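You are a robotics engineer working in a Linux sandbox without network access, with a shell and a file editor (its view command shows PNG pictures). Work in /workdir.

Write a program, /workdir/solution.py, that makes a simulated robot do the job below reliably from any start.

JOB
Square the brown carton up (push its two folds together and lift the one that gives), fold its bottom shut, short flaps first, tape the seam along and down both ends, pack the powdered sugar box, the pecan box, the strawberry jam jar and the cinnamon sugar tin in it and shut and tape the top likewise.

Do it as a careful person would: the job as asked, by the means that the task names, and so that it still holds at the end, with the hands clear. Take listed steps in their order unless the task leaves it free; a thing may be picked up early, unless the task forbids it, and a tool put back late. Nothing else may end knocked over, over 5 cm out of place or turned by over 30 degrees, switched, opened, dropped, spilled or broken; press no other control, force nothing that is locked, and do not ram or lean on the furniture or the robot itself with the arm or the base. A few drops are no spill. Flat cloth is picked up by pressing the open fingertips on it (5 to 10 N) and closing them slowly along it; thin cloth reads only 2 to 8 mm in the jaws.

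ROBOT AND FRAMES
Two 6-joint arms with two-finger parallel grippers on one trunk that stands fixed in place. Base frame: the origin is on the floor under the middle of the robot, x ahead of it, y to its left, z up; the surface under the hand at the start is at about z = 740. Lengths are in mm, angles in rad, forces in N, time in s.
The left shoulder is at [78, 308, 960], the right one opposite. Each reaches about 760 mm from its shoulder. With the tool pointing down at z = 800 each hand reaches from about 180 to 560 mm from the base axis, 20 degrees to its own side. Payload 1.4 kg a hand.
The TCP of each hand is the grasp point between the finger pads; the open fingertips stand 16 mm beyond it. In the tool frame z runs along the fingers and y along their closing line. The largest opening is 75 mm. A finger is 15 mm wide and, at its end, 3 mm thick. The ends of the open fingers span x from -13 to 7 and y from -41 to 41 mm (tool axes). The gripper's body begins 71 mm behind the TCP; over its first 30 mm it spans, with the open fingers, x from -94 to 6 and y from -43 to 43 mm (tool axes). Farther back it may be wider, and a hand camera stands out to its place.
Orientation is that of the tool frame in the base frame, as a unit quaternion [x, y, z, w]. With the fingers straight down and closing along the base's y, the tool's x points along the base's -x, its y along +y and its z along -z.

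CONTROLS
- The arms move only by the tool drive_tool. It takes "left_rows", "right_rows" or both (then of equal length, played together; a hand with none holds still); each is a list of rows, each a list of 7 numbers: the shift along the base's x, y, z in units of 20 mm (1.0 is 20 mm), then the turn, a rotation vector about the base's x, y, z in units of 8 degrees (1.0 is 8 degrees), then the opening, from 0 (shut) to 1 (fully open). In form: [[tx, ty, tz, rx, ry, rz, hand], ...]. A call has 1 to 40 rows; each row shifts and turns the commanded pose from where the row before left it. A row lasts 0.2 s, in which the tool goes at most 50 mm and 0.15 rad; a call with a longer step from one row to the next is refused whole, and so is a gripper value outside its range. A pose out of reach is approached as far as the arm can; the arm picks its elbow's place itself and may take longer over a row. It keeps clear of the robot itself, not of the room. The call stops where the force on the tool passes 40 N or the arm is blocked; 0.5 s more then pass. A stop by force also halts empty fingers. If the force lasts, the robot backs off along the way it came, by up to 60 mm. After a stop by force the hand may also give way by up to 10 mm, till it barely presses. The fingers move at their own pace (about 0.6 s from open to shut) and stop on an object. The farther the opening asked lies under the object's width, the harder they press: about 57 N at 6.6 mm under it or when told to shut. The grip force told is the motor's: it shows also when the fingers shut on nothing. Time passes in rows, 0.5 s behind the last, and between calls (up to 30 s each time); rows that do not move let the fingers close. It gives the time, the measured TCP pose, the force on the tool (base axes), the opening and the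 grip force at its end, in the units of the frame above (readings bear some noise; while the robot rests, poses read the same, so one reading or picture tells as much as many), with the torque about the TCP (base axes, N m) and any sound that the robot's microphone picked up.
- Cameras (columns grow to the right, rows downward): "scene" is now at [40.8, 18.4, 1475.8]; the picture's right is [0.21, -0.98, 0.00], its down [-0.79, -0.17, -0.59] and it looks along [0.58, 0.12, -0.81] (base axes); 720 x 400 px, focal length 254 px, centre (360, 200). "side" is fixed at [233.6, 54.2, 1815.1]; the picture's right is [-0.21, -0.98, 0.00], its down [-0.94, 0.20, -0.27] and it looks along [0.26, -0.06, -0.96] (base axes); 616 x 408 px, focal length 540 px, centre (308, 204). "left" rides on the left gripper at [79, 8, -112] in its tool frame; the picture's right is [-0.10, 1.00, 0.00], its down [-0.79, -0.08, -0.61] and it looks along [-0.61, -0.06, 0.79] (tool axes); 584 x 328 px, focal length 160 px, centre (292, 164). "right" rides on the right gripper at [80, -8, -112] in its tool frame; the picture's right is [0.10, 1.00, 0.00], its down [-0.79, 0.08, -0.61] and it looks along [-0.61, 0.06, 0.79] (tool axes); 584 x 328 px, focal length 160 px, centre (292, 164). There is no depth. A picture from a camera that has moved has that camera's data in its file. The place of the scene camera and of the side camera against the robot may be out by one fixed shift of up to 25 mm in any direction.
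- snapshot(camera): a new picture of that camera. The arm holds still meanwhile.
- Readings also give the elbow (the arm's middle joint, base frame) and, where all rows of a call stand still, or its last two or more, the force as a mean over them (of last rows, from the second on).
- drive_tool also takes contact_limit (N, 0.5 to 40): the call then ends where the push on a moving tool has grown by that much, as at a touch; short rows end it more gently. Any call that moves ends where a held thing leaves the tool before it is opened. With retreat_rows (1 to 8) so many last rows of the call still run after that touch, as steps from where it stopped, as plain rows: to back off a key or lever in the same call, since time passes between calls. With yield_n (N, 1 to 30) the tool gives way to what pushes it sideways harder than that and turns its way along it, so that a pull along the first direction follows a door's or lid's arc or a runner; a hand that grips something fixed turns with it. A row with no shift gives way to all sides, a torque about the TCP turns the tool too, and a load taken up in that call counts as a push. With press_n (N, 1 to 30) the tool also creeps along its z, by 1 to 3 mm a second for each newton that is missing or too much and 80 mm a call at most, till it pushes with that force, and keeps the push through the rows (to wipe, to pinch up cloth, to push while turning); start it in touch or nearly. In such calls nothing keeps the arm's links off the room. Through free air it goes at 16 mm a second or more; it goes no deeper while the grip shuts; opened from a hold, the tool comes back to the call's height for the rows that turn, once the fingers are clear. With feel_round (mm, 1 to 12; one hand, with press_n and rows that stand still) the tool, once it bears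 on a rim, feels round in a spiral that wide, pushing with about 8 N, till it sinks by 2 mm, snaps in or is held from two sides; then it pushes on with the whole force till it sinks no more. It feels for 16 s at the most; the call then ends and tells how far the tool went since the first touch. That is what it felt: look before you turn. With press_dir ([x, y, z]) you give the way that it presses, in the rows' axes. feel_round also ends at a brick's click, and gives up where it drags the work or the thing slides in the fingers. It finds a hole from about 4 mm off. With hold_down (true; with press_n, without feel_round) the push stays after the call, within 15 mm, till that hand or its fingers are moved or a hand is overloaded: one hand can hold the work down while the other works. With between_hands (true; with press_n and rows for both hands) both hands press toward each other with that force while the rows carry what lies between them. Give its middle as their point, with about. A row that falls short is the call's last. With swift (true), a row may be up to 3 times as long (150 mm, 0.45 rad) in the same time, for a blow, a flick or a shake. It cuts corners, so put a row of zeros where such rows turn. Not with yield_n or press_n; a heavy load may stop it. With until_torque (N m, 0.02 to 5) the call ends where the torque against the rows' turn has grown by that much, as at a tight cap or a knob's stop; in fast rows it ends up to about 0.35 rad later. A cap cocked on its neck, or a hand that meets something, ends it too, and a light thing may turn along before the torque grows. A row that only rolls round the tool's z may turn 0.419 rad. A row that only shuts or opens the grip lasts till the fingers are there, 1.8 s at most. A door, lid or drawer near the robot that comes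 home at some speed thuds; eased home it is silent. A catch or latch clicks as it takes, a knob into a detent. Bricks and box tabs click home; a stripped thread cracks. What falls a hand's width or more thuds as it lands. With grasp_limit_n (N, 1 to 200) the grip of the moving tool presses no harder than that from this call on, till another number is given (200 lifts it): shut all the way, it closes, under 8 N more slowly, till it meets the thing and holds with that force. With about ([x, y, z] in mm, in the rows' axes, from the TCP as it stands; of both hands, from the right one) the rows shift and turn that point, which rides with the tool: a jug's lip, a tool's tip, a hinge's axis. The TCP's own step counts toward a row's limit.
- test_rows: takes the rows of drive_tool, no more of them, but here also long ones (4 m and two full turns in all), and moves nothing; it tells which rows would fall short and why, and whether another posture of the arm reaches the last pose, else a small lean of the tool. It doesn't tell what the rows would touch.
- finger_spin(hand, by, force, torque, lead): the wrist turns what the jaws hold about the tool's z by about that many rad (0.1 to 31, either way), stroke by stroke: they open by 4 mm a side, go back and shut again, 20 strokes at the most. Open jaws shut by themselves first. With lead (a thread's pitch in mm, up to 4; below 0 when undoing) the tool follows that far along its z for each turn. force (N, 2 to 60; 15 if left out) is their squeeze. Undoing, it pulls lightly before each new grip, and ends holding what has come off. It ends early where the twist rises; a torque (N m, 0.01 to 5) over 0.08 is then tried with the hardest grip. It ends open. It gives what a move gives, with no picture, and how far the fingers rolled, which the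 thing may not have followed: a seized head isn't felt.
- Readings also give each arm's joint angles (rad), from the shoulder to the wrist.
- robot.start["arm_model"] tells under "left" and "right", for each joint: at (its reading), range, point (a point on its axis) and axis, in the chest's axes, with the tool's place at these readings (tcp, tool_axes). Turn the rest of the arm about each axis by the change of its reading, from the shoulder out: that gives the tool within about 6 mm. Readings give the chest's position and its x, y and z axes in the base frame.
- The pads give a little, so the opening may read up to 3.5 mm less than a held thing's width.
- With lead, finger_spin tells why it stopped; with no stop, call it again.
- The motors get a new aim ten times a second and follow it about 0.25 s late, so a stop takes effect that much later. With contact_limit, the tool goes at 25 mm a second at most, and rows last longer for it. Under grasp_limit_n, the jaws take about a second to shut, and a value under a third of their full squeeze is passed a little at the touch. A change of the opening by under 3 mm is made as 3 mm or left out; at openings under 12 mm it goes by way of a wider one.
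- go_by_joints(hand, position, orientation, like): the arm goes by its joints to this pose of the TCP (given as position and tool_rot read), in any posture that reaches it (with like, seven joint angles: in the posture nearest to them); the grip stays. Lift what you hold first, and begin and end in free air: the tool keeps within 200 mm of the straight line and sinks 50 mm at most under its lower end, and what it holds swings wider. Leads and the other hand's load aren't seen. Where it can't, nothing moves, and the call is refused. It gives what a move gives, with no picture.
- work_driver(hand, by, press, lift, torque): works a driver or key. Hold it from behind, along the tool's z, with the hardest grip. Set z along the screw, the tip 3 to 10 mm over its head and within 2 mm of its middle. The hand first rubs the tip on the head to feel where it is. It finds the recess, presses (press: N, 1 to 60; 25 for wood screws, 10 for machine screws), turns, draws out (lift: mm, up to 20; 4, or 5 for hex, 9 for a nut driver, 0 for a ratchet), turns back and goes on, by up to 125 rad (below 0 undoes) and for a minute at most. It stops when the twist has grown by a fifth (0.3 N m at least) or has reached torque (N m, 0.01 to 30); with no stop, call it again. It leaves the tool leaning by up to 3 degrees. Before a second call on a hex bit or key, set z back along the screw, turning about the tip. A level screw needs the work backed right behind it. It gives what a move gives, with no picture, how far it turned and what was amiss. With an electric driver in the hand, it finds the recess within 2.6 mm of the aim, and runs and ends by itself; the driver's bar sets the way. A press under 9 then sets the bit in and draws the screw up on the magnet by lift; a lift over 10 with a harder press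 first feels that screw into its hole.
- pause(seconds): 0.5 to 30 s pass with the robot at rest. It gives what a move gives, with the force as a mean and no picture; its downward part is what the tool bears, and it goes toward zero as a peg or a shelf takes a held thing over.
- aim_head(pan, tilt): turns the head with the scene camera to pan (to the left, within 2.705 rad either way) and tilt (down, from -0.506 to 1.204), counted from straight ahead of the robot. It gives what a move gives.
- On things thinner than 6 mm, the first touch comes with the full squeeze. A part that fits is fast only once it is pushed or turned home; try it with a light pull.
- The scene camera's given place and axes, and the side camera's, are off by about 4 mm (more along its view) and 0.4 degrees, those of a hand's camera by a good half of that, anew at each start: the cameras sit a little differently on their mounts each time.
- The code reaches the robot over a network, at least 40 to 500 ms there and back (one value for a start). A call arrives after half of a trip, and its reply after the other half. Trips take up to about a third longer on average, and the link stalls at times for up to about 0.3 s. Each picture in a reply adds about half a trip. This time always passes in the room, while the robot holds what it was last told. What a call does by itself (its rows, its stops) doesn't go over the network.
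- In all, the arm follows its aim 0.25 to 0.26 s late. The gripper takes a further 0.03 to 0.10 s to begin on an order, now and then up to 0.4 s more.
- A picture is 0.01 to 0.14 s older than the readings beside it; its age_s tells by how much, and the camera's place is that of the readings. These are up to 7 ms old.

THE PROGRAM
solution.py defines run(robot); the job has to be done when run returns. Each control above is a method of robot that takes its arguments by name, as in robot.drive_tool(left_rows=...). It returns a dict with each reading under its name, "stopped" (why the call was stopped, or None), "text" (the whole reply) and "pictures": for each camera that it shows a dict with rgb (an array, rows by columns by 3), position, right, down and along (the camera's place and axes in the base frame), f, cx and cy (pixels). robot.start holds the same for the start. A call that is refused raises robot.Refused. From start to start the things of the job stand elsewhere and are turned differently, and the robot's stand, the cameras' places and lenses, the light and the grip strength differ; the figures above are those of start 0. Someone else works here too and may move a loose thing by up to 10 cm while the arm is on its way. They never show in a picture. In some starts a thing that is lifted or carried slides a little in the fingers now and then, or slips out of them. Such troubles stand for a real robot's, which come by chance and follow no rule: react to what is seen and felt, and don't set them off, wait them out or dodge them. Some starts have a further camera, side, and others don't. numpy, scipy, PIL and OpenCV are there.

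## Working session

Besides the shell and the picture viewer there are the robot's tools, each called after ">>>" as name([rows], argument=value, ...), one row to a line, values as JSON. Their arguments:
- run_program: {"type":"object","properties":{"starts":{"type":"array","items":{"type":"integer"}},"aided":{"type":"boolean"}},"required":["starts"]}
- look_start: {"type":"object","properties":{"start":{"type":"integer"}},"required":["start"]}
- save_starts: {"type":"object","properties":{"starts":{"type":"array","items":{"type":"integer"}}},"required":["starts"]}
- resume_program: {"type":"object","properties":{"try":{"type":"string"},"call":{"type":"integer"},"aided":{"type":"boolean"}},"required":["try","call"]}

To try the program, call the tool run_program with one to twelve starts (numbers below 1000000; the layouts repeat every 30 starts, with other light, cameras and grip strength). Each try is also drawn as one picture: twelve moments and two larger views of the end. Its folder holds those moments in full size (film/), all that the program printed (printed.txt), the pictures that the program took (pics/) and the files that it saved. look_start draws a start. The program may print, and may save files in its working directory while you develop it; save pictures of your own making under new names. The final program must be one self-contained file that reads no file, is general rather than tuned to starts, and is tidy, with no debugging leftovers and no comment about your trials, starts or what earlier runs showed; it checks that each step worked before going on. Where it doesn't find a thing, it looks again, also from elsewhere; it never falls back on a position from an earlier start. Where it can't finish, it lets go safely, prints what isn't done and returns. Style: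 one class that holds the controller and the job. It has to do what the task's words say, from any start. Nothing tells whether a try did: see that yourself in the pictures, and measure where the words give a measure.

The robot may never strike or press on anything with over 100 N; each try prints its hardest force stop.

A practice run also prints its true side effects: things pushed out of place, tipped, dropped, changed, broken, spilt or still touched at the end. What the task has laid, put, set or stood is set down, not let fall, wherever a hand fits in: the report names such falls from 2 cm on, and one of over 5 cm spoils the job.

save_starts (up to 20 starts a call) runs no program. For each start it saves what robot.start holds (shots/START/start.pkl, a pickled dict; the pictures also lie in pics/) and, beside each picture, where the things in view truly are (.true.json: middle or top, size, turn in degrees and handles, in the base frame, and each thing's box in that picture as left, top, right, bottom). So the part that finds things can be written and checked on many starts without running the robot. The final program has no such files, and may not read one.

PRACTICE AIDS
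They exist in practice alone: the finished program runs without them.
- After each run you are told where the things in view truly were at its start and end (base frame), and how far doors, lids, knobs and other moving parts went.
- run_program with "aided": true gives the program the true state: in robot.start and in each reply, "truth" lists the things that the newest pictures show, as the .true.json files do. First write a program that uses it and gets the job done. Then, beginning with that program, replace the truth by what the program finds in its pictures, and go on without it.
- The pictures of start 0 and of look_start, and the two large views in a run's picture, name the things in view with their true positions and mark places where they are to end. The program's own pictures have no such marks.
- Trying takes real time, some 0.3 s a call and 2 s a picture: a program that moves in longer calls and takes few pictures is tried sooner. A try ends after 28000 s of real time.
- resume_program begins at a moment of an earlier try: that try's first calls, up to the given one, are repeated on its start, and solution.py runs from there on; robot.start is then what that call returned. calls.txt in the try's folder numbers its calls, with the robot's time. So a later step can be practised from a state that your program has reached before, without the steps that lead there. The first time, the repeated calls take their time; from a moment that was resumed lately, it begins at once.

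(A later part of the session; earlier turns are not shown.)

View /workdir/view/a.png

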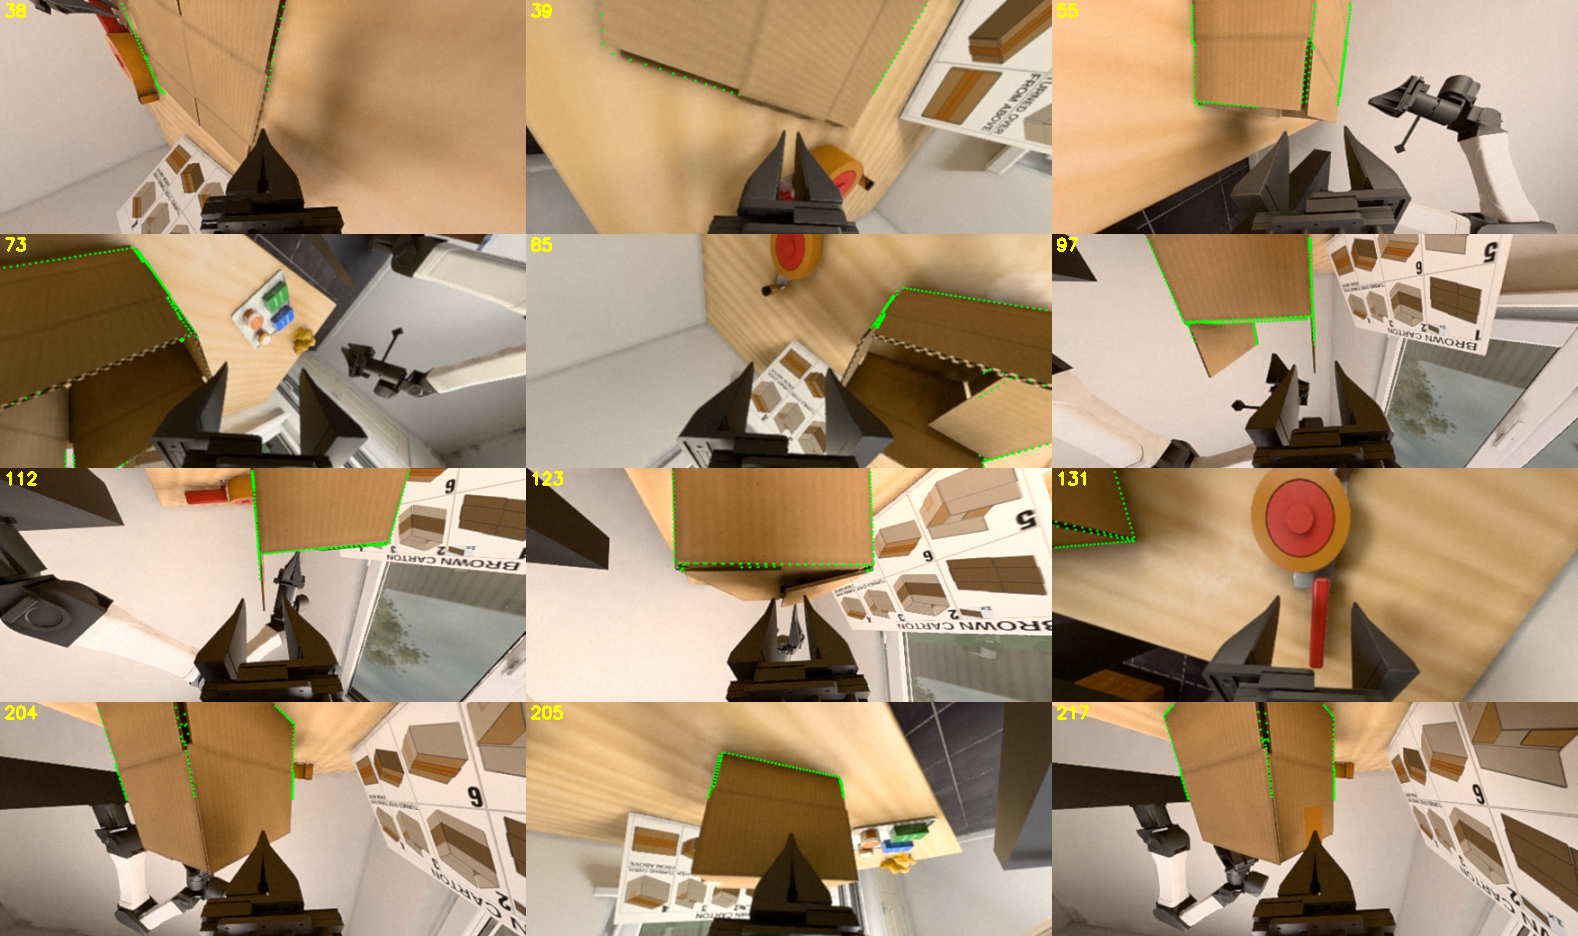

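```bash
cd /workdir && wc -l src/*.py dev/*.py && cat src/a_head.py
```

```text
   188 src/a_head.py
   338 src/b_ctl.py
   150 src/c_see.py
   281 src/d_open.py
   112 src/e_flaps.py
   116 src/f_tape.py
    89 src/g_flip.py
   136 src/h_pack.py
    54 src/z_main.py
   137 dev/aid.py
    13 dev/an1.py
    26 dev/an10.py
    20 dev/an11.py
    28 dev/an12.py
    22 dev/an2.py
    18 dev/an3.py
    11 dev/an4.py
    23 dev/an5.py
    16 dev/an6.py
     6 dev/an7.py
    16 dev/an8.py
    19 dev/an9.py
    10 dev/ds.py
     0 dev/e0.py
    23 dev/e1.py
    20 dev/e10.py
    23 dev/e11.py
    21 dev/e12.py
     5 dev/e13.py
    19 dev/e14.py
    22 dev/e15.py
    24 dev/e16.py
    34 dev/e17.py
    13 dev/e18.py
     9 dev/e19.py
    20 dev/e2.py
     3 dev/e20.py
    19 dev/e21.py
    16 dev/e22.py
    13 dev/e23.py
    16 dev/e24.py
    16 dev/e25.py
     7 dev/e26.py
    12 dev/e27.py
     3 dev/e28.py
    14 dev/e29.py
    20 dev/e3.py
    13 dev/e30.py
    34 dev/e4.py
    24 dev/e5.py
    23 dev/e6.py
    17 dev/e7.py
    22 dev/e8.py
    18 dev/e9.py
     1 dev/edges.py
    76 dev/fl.py
    15 dev/flip.py
    48 dev/geo.py
    41 dev/gun.py
    18 dev/lay.py
    24 dev/lays.py
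    93 dev/lib0.py
   190 dev/lib1.py
    47 dev/off.py
     5 dev/s1.py
     6 dev/s10.py
     4 dev/s2.py
    18 dev/s3.py
    22 dev/s4.py
     8 dev/s5.py
    19 dev/s6.py
    26 dev/s7.py
    30 dev/s8.py
    15 dev/s9.py
    31 dev/see0.py
     8 dev/t1.py
   109 dev/tru.py
    31 dev/vis0.py
    32 dev/x1.py
    32 dev/x2.py
    24 dev/x3.py
    48 dev/x4.py
    22 dev/x5.py
     7 dev/x6.py
  3402 total
"""Squares a flat carton, folds and tapes its bottom, packs four things, and shuts and tapes its top.

Lengths are in mm, angles in degrees and forces in N, all in the robot's base frame. In the
carton's own frame X runs along its length to the right, Y away from the robot and z up.
"""
import math
import re
from itertools import product
from types import SimpleNamespace as Record

import cv2
import numpy as np
from scipy.ndimage import map_coordinates
from scipy.spatial.transform import Rotation


def vec(*parts):
    return np.array(parts, float)


def unit(v):
    return np.asarray(v, float) / np.linalg.norm(v)


def sin(angle):
    return math.sin(math.radians(angle))


def cos(angle):
    return math.cos(math.radians(angle))


def atan2(y, x):
    return math.degrees(math.atan2(y, x))


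def wrap(angle, period=360):
    return (angle + period / 2) % period - period / 2


def rot_x(a):
    return np.array([[1, 0, 0], [0, cos(a), -sin(a)], [0, sin(a), cos(a)]])


def rot_y(a):
    return np.array([[cos(a), 0, sin(a)], [0, 1, 0], [-sin(a), 0, cos(a)]])


def rot_z(a):
    return np.array([[cos(a), -sin(a), 0], [sin(a), cos(a), 0], [0, 0, 1]])


def turn_of(rot):
    """The rotation vector of a matrix, in degrees."""
    return np.degrees(Rotation.from_matrix(rot).as_rotvec())


def turned(turn):
    """The matrix of a rotation vector in degrees."""
    return Rotation.from_rotvec(np.radians(turn)).as_matrix()


def frame(z, x):
    """Axes with the given z, and x as near to the given one as can be."""
    z = unit(z)
    x = unit(x - z * (x @ z))
    return np.column_stack([x, np.cross(z, x), z])


def tool(heading, tilt, camera):
    """Fingers down, the camera toward one heading, then the tips swung by tilt toward another."""
    return rot_z(heading) @ rot_y(-tilt) @ rot_z(camera - heading) @ np.diag([1., -1, -1])


def way(point=None, rot=None, at=(0, 0, 0), grip=None, force=None):
    """A waypoint: the tool's own point `at` comes to `point` and pushes there with `force`.

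    What is left out stays as it was.
    """
    return Record(point=point, rot=rot, at=vec(*at), grip=grip, force=force)


def moved(w, shift=0, **changes):
    return Record(**{**vars(w), 'point': w.point + shift, **changes})


def block(origin, rot, low, high):
    """A solid box as (middle, axes, half sizes)."""
    low, high = vec(*low), vec(*high)
    return origin + rot @ (low + high) / 2, rot, np.abs(high - low) / 2


def edge_points(middle, axes, half):
    """Points along the edges of a box."""
    grid = np.array(list(product(*(np.linspace(-h, h, math.ceil(h / 9) + 1) for h in half))))
    return middle + grid[(np.abs(grid) >= half - 1e-6).sum(1) >= 2] @ axes.T


def box_plates(middle, axes, half):
    """The faces of a box. A plate is its middle, two half sides, and a row that is 1 for a disc."""
    sides = axes.T * half[:, None]
    return np.array([(middle + sign * sides[k], sides[k - 1], sides[k - 2], ZERO)
                     for k in range(3) for sign in (1, -1)])


def drum_plates(foot, axes, radius, height):
    """A cylinder about the z of the axes, as two discs and the facets between them."""
    x, y, z = axes.T
    ends = [(foot + z * up, x * radius, y * radius, vec(1, 1, 1)) for up in (0, height)]
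    return np.array(ends + [(foot + (x * cos(a) + y * sin(a)) * radius * .99 + z * height / 2,
                             (y * cos(a) - x * sin(a)) * radius * .157, z * height / 2, ZERO)
                            for a in range(0, 360, 18)])


def tube_plates(middle, axes, shear, upper, lower):
    """The carton's outer faces: four walls round the z of the axes, then the flaps at both ends."""
    x, y, z = axes.T
    slant, right, corner = x * cos(shear) + y * sin(shear), x * sin(shear) - y * cos(shear), CARD * sin(shear)
    walls = dict(left=(-100 * x, -right, slant, 70, 54.5), right=(100 * x, right, slant, 70, 54.5),
                 near=(-70 * slant, -y, x, 100, 56.5), far=(70 * slant, y, x, 100, 56.5))
    plates = [(middle + place + out * CARD, side * (half + corner), z * high, ZERO)
              for place, out, side, half, high in walls.values()]
    for sign, flaps in ((1, upper), (-1, lower)):
        for name, (place, out, side, half, high) in walls.items():
            reach = (sign * z * cos(flaps[name]) - out * sin(flaps[name])) * (high + 14.5) / 2
            plates.append((middle + place + out * CARD + sign * z * high + reach, side * half, reach, ZERO))
    return np.array(plates)


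def first_hit(plates, origin, rays):
    """How far along each ray the nearest plate lies, and which one it is."""
    sides = np.stack([plates[:, 1], plates[:, 2], np.cross(plates[:, 1], plates[:, 2])], 2)
    dual = np.linalg.inv(sides)
    start, run = dual @ (origin - plates[:, 0])[:, :, None], dual @ rays.T
    far = -start[:, 2] / (run[:, 2] + 1e-15)
    a, b = (np.abs(start[:, k] + far * run[:, k]) for k in (0, 1))
    inside = np.where(plates[:, 3, :1] > 0, np.hypot(a, b), np.maximum(a, b)) <= 1
    far = np.where(inside & (far > 12), far, 1e6)
    return far.min(0), far.argmin(0)


UP, ZERO, LEVEL = vec(0, 0, 1), vec(0, 0, 0), np.eye(3)
TABLE = 740.
HANDS = ('left', 'right')

# The arms: joint ranges, joint stiffness (N m/rad), the tool's axes at the wrist, the fingertips.
LOW, HIGH = vec(-148, -88, 2, -88, -88, -118), vec(148, 118, 168, 88, 88, 118)
STIFFNESS = vec(80, 80, 80, 10, 10, 10)
FARTHEST_LEAD = 100.
FLANGE = rot_y(90)
TIP = vec(-3, 0, 16)
OPEN = 75.

# The carton, between its creases, and the thickness of its card.
LENGTH, WIDTH, FLAP, CARD = 204., 144., 71.5, 3.8
HINGE_INVERTED, HINGE_UPRIGHT = 178.5, 109.

# The tape gun as it lies, x along its handle toward the roller: its parts and the roller's middle.
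GUN_PARTS = (((-153, -28, 16), (-20, -6, 42)), ((-21, -46, 0), (87, 62, 58)),
             ((87, -63, 0), (154, -22, 58)))
ROLLER = vec(143, -52, 29)
GUN_GRIP, GUN_TOOL = vec(-50, -17, 29), rot_y(-22) @ frame(-UP, vec(1, 0, 0))

# Colours: the range of hue, the range of saturation, and the least brightness.
TINTS = dict(card=(10, 58, .24, 2, .08))


class Packer:
    """The controller of both arms, the cameras' measurements and the job."""

    def __init__(self, robot):
        self.robot = robot
        self.reply = robot.start
        self.arm = {}
        for hand, side in zip(HANDS, (1, -1)):
            arm = self.arm[hand] = Record(
                side=side, base=vec(*self.reply['chest position']) + vec(60, 300 * side, 0),
                grip=min(OPEN, self.reply[hand + '_grip_width']), at=ZERO, bias=ZERO,
                weight=None, cargo=[], outline=[], trim=np.zeros(6))
            self.take_over(hand)
        self.edge = None
        self.carton = None
        self.things = {}
        self.tray = None
        self.gun = None
        self.spot = None
        self.shapes = {}
        self.rips = 0
```

```bash
cd /workdir && cat src/b_ctl.py
```

```text
    # ------------------------------------------------------------------ the arms' model

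    def solve(self, hand, point, rot):
        """The joint angles for a TCP pose, and how many degrees they keep from their limits."""
        wrist = point - rot @ vec(44, 0, 166.3) - self.arm[hand].base
        yaw = atan2(wrist[1], wrist[0])
        local = rot_z(-yaw) @ rot @ FLANGE.T
        swing = math.degrees(math.asin(np.clip(local[1, 0], -1, 1)))
        pitch = wrap(atan2(-local[2, 0], local[0, 0]) - 60) + 60
        rest = rot_z(-swing) @ rot_y(-pitch) @ local
        out = math.hypot(wrist[0], wrist[1]) - 20 - 74 * cos(pitch)
        up = wrist[2] + 74 * sin(pitch)
        span, upper, fore = math.hypot(out, up), 264, 252.3
        bend = math.degrees(math.acos(np.clip(
            (span ** 2 - upper ** 2 - fore ** 2) / (2 * upper * fore), -1, 1)))
        shoulder = atan2(out, up) - atan2(fore * sin(bend), upper + fore * cos(bend))
        elbow = bend + 13.76
        q = vec(yaw, shoulder, elbow, pitch + 90 - shoulder - elbow, swing,
                atan2(rest[2, 1], rest[1, 1]))
        stretch = bend - 10 - max(0, span - upper - fore)
        return q, min((q - LOW).min(), (HIGH - q).min(), stretch / 2, 160 - elbow)

    def forward(self, hand, q):
        """The TCP pose for these joint angles, with each joint's place and axis."""
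        place, rot, places, axes = self.arm[hand].base, LEVEL, [], []
        chain = ((rot_z, 2, 0, (20, 0, 0)), (rot_y, 1, 0, (0, 0, 264)),
                 (rot_y, 1, -90, (245, 0, 60)), (rot_y, 1, 0, (74, 0, 0)),
                 (rot_z, 2, 0, (0, 0, 0)), (rot_x, 0, 0, (166.3, 0, -44)))
        for angle, (about, axis, zero, link) in zip(q, chain):
            places.append(place)
            axes.append(rot[:, axis])
            rot = rot @ about(angle + zero)
            place = place + rot @ link
        return place, rot @ FLANGE, np.array(places), np.array(axes)

    def torques(self, hand, q, force, at):
        """The joint torques (N m) that push with a force at a point of the tool."""
        point, rot, places, axes = self.forward(hand, q)
        return np.cross(axes, point + rot @ at - places) @ force / 1000

    def lag(self, hand, q, torque):
        """How far each joint trails its command for friction, and how far it sags."""
        point, rot, places, axes = self.forward(hand, q)
        middles = [*(places[1:4] + places[2:5]) / 2, point + rot @ vec(-40, 0, -115)]
        masses = (1.3, 1., .5, 1.)
        lever = np.zeros(6)
        for j in (1, 2, 3):
            arm = sum(m * (c - places[j]) for m, c in zip(masses[j - 1:], middles[j - 1:]))
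            lever[j] = np.cross(arm, -UP) @ axes[j] / 1000
        friction = vec(.33, .77, .26, 1.23, 1, .89)
        friction += vec(0, .95, 1.45, 2.25, 0, 0) * np.abs(lever - torque / 9.8)
        return friction, vec(0, -.35 * lever[1], -.1, 0, 0, 0)

    # ------------------------------------------------------------------ moving

    def call(self, control, **arguments):
        reply = getattr(self.robot, control)(**arguments)
        if 'left_position' in reply:
            self.reply = reply
        self.rips += len(re.findall(r'\brip\b', reply.get('text', '')))
        return reply

    def reading(self, hand):
        return (vec(*self.reply[hand + '_position']),
                Rotation.from_quat(self.reply[hand + '_tool_rot']).as_matrix())

    def joints(self, hand):
        q, side = np.degrees(self.reply[hand + '_joint angles']), self.arm[hand].side
        return vec(-side * q[0], q[1], q[3], q[4], side * (q[5] - 90), -side * q[6])

    def width(self, hand):
        return self.reply[hand + '_grip_width']

    def where(self, hand):
        """Where the hand's working point has got to."""
        point, rot = self.reading(hand)
        return point + rot @ self.arm[hand].at + self.arm[hand].bias

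    def aim(self, hand):
        """The waypoint that the hand was last sent to."""
        arm = self.arm[hand]
        point, rot = self.forward(hand, arm.q)[:2]
        return way(point + rot @ arm.at + arm.bias, rot, arm.at, arm.grip, arm.force)

    def take_over(self, hand):
        """Goes on from where the hand is, as the robot does after a stop."""
        arm = self.arm[hand]
        arm.q, arm.command, arm.force = self.joints(hand), self.reading(hand), ZERO
        arm.slack, arm.push, arm.trim = np.zeros(6), np.zeros(6), np.zeros(6)

    def posture(self, hand, w):
        return self.solve(hand, w.point - w.rot @ w.at - self.arm[hand].bias, w.rot)

    def leg(self, hand, start, end, shares, by_joints):
        """Joint angles along a straight leg, or along one that is straight in the joints."""
        first, last = self.posture(hand, start)[0], self.posture(hand, end)[0]
        if by_joints:
            return [first + (last - first) * u for u in shares]
        origin = start.point + start.rot @ (end.at - start.at)
        turn = turn_of(end.rot @ start.rot.T)
        return [self.posture(hand, way(origin + (end.point - origin) * u,
                                       turned(turn * u) @ start.rot, end.at))[0] for u in shares]

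    def go(self, pace=25, rows=1, rest=1, by_joints=False, squeeze=None, **ways):
        """Takes each named hand through its waypoints, in step; pace is in mm a row.

        Returns whether the robot got through without a stop.
        """
        ways = {hand: w if isinstance(w, list) else [w] for hand, w in ways.items()}
        now = {hand: self.aim(hand) for hand in ways}
        plan = {hand: [] for hand in ways}
        for k in range(max(map(len, ways.values()))):
            goal, count = {}, rows
            for hand, stops in ways.items():
                w, old = stops[min(k, len(stops) - 1)], now[hand]
                given = {key: value for key, value in vars(w).items() if value is not None}
                goal[hand] = new = Record(**{**vars(old), **given})
                if w.point is None:
                    new.at = old.at
                poses = [self.forward(hand, q)[:2] for q in
                         self.leg(hand, old, new, np.linspace(0, 1, 5), by_joints)]
                for (p0, r0), (p1, r1) in zip(poses, poses[1:]):
                    count = max(count, 4 * np.linalg.norm(p1 - p0) / pace,
                                4 * np.linalg.norm(turn_of(r1 @ r0.T)) / min(7, 2.5 + pace / 8))
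                count = max(count, np.linalg.norm(new.force - old.force) / 2.5)
            count = math.ceil(count - 1e-3)
            shares = np.arange(1, count + 1) / count
            for hand, new in goal.items():
                old = now[hand]
                plan[hand] += [(q, new.grip, old.force + (new.force - old.force) * u, new.at)
                               for q, u in zip(self.leg(hand, old, new, shares, by_joints), shares)]
            now = goal
        return self.play(plan, rest, squeeze)

    def row(self, hand, q, grip, force, at):
        """One row toward these joint angles, leading them by friction, sag and the wanted push."""
        arm = self.arm[hand]
        torque = self.torques(hand, q, force, at)
        if arm.weight:
            torque = torque + self.torques(hand, q, UP * arm.weight[0], arm.weight[1])
        push = np.degrees(torque / STIFFNESS)
        if force.any():
            lead = self.forward(hand, q + 1.15 * push)[0] - self.forward(hand, q)[0]
            push = push * min(1, FARTHEST_LEAD / np.linalg.norm(lead))
        arm.slack = np.clip(arm.slack + (q - arm.q + .3 * (push - arm.push)) / .12, -1, 1)
        arm.trim = arm.trim * np.exp(-np.abs(q - arm.q) / 2)
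        arm.q, arm.push, arm.grip, arm.force, arm.at = q, push, grip, force, at
        friction, sag = self.lag(hand, q, torque)
        wanted = q + arm.slack * friction + sag + arm.trim + push
        point, rot = self.forward(hand, np.clip(wanted, LOW + vec(1, 1, 16, .5, .5, .5), HIGH - .5))[:2]
        shift, turn = point - arm.command[0], turn_of(rot @ arm.command[1].T)
        share = min(1, 49 / (np.linalg.norm(shift) + 1e-9), 8.4 / (np.linalg.norm(turn) + 1e-9))
        arm.command = arm.command[0] + shift * share, turned(turn * share) @ arm.command[1]
        return [*map(float, shift * share / 20), *map(float, turn * share / 8), float(grip / OPEN)]

    def play(self, plan, rest, squeeze):
        """Sends a plan in calls of 40 rows at most. A flap that slips off a finger is no stop."""
        plan = {hand: steps + steps[-1:] * rest for hand, steps in plan.items()}
        limit = {} if squeeze is None else {'grasp_limit_n': squeeze}
        total, sent, slips = len(next(iter(plan.values()))), 0, 0
        while sent < total:
            rows = {hand + '_rows': [self.row(hand, *step) for step in steps[sent:sent + 40]]
                    for hand, steps in plan.items()}
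            stop = self.call('drive_tool', **rows, **limit)['stopped'] or ''
            if 'left the tool' in stop and slips < 3:
                sent += int(stop.split('row')[1].split()[0].strip(':,')) - 1
                for hand in HANDS:
                    arm = self.arm[hand]
                    arm.command = self.reading(hand)
                    steps = plan.get(hand, [(arm.q, arm.grip, arm.force, arm.at)] * total)
                    plan[hand] = steps[:sent] + steps[sent:sent + 1] * 2 + steps[sent:]
                total, slips = total + 2, slips + 1
            elif stop or 'out of reach' in self.reply['text']:
                for hand in HANDS if stop else plan:
                    self.take_over(hand)
                return False
            else:
                sent += 40
        return True

    def settle(self, *hands):
        """Trims the command of hands in free air till they read what was asked."""
        for _ in range(3):
            plan = {}
            for hand in hands:
                arm = self.arm[hand]
                error = np.clip(arm.q, LOW + 1, HIGH - 1) - self.joints(hand)
                miss = np.linalg.norm(self.where(hand) - self.aim(hand).point)
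                if miss > 2 or np.abs(error).max() > .7:
                    large, ahead = np.abs(error) > .15, error * arm.slack > .9 * np.abs(error)
                    arm.trim = np.where(large, np.where(ahead, arm.trim + error, 0), arm.trim)
                    arm.slack = np.where(large, np.sign(error), arm.slack)
                    plan[hand] = [(arm.q, arm.grip, arm.force, arm.at)]
            if not plan:
                return
            self.play(plan, 2, None)

    def step(self, hand, shift, pace=15, **changes):
        return self.go(pace, **{hand: moved(self.aim(hand), shift, **changes)})

    # ------------------------------------------------------------------ keeping clear

    def shape(self, hand, grip):
        """The hand as boxes and as points on them, in the tool's axes."""
        half = round(grip / 6) * 3
        if (hand, half) not in self.shapes:
            rail, lens = 65 - half * .58, 8 * self.arm[hand].side
            parts = [((-94, -rail, -101), (6, rail, -71)), ((-77, -33, -200), (-11, 33, -101)),
                     ((-11, lens - 6, -140), (70, lens + 6, -118)),
                     ((70, lens - 14, -136), (103, lens + 14, -103))]
            points = [point for part in parts for point in edge_points(*block(ZERO, LEVEL, *part))]
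            for side, back in product((1, -1), (0, 10, 20, 32, 45, 59, 73, 87)):
                wide, thick = 13 + .93 * max(0, back - 5), half + 3 + .2 * back
                points += [(x, side * thick, 16 - back) for x in np.linspace(-wide, 7, 3)]
                if back in (20, 45, 87):
                    parts.append(((-wide, side * half, 16 - back), (7, side * thick, 16 - back * .4)))
            self.shapes[hand, half] = parts, np.array(points)
        return self.shapes[hand, half]

    def hand_blocks(self, hand, w=None):
        """A hand and its forearm as an obstacle, where it is or at a waypoint."""
        w = w or self.aim(hand)
        point = w.point - w.rot @ w.at
        blocks = [block(point, w.rot, *part) for part in self.shape(hand, w.grip or 0)[0]]
        places, axes = self.forward(hand, self.posture(hand, w)[0])[2:]
        for a, b in (places[2:4], places[3:5], (places[4] + axes[4] * 45, places[4] + axes[4] * 78)):
            blocks.append(block(a, frame(b - a, vec(.01, .02, 1)), (-42, -42, -20),
                                (42, 42, np.linalg.norm(b - a) + 20)))
        return blocks + [(point + w.rot @ middle, w.rot @ axes, half) for middle, axes, half in self.arm[hand].cargo]

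    def load(self, hand, blocks=(), weight=None):
        """Notes what the hand now carries: boxes of the room, and their weight with its point."""
        w, arm = self.aim(hand), self.arm[hand]
        point = w.point - w.rot @ w.at
        arm.cargo = [((middle - point) @ w.rot, w.rot.T @ axes, half) for middle, axes, half in blocks]
        arm.outline = [edge_points(*part) for part in arm.cargo]
        arm.weight = weight and (weight[0], (weight[1] - point) @ w.rot)

    @staticmethod
    def thing_block(thing):
        return block(thing.foot, rot_z(thing.yaw), thing.size * vec(-.5, -.5, 0), thing.size * vec(.5, .5, 1))

    def room(self, carton=True, but=None):
        """What stands about, as boxes: table, leaflet, trunk, tray, things, tape gun and carton."""
        blocks = [block(ZERO, LEVEL, (self.edge, -900, 600), (1200, 900, TABLE)),
                  block(vec(self.edge + 400, 0, TABLE), rot_y(12), (0, -560, 0), (300, 200, 320)),
                  block(ZERO, LEVEL, (-200, -160, 600), (60, 160, 1400))]
        for thing in (self.tray, *self.things.values()):
            if thing is not None and thing is not but and not thing.held:
                blocks.append(self.thing_block(thing))
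        if self.gun is not None and self.gun is not but and not self.gun.held:
            blocks += [block(self.gun.foot, rot_z(self.gun.yaw), *part) for part in GUN_PARTS]
        return blocks + (self.carton_blocks() if carton else [])

    @staticmethod
    def gaps(points, blocks):
        """Each point's distance from the nearest box, below 0 inside."""
        middles, axes, halves = map(np.array, zip(*blocks))
        out = np.abs((points[None] - middles[:, None]) @ axes) - halves[:, None]
        return (np.linalg.norm(np.maximum(out, 0), axis=2) + np.minimum(out.max(2), 0)).min(0)

    def clearance(self, hand, q, grip, blocks, bare=0):
        """The least gap between arm and boxes, leaving out so many mm of the fingertips."""
        point, rot, places, axes = self.forward(hand, q)
        points = self.shape(hand, grip)[1]
        points = points[points[:, 2] <= 16 - bare]
        if not bare:
            points = np.vstack([points, *self.arm[hand].outline])
        links = np.vstack([np.linspace(places[2], places[3], 7), places[4] + axes[4] * 62])
        gaps = self.gaps(np.vstack([point + self.arm[hand].bias + points @ rot.T, links]), blocks)
        return min(gaps[:-8].min(), gaps[-8:].min() - 42)

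    def rate(self, hand, ways, blocks=None, bare=25, floor=-1e9):
        """How well a hand can take these waypoints: the least of its reach and its clearance."""
        postures = [self.posture(hand, w) for w in ways]
        worth = min(1.5 * margin for _, margin in postures)
        for w, (q, _) in zip(ways, postures):
            if worth > floor and w.force is not None:
                led = q + np.degrees(self.torques(hand, q, w.force, w.at) / STIFFNESS)
                worth = min(worth, 3 * (led - LOW).min() + 6, 3 * (HIGH - led).min() + 6)
            if worth > floor and blocks:
                worth = min(worth, self.clearance(hand, q, w.grip or 0, blocks, bare))
        return worth

    def choose(self, hand, options, blocks=None, bare=25, enough=20):
        """The first option (name, waypoints) that rates well enough, else the best, with its rate."""
        best = (-1e9, None, None)
        for name, ways in options:
            worth = self.rate(hand, ways, blocks, bare, best[0])
            if worth > best[0]:
                best = (worth, name, ways)
                if worth >= enough:
                    break
        return best

    def travel(self, hand, goal, pace=40):
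        """Goes to a waypoint in free air, round whatever is in the way."""
        other = HANDS[hand == 'left']
        blocks = self.room() + self.hand_blocks(other)
        start = self.aim(hand)
        goal = moved(goal, force=ZERO, grip=start.grip if goal.grip is None else goal.grip)
        first, last = self.posture(hand, start)[0], self.posture(hand, goal)[0]
        ends = [self.clearance(hand, q, goal.grip, blocks) for q in (first, last)]

        def raised(q, by):
            """The arm drawn up and in at its shoulder and elbow."""
            return q + vec(0, -by, -.2 * by, .2 * by, 0, 0)

        middle, best = (first + last) / 2, (-1e9, None)
        routes = [[]] + [[raised(middle, by)] for by in (8, 16, 26)]
        for by in (6, 14, 24):
            routes += [[raised(first, by)], [raised(last, by)], [raised(first, by), raised(last, by)],
                       [raised(first, by), raised(middle, by + 10), raised(last, by)]]
        for route in routes:
            stops = [first, *route, last]
            path = np.vstack([np.linspace(a, b, 2 + int(np.abs(b - a).max() / 6))
                              for a, b in zip(stops, stops[1:])])
            points = np.array([self.forward(hand, q)[0] for q in path])
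            worth = 0
            for q, point in zip(path, points):
                wanted = min(30, *(gap + .25 * np.linalg.norm(point - end) - 1
                                   for gap, end in zip(ends, points[[0, -1]])))
                worth = min(worth, self.clearance(hand, q, goal.grip, blocks) - wanted)
                if worth < best[0]:
                    break
            if worth > best[0]:
                best = (worth, route)
            if worth >= 0:
                break
        vias = [way(p + self.arm[hand].bias, r, grip=goal.grip, force=ZERO)
                for p, r, _, _ in (self.forward(hand, q) for q in best[1])]
        return self.go(pace, by_joints=True, **{hand: vias + [goal]})

    def park(self, hand):
        """Takes a hand aside, out of the scene camera's view of the work."""
        side = self.arm[hand].side
        self.travel(hand, way(vec(330, 440 * side, 970), tool(20 * side, 20, 180 + 20 * side)))
```

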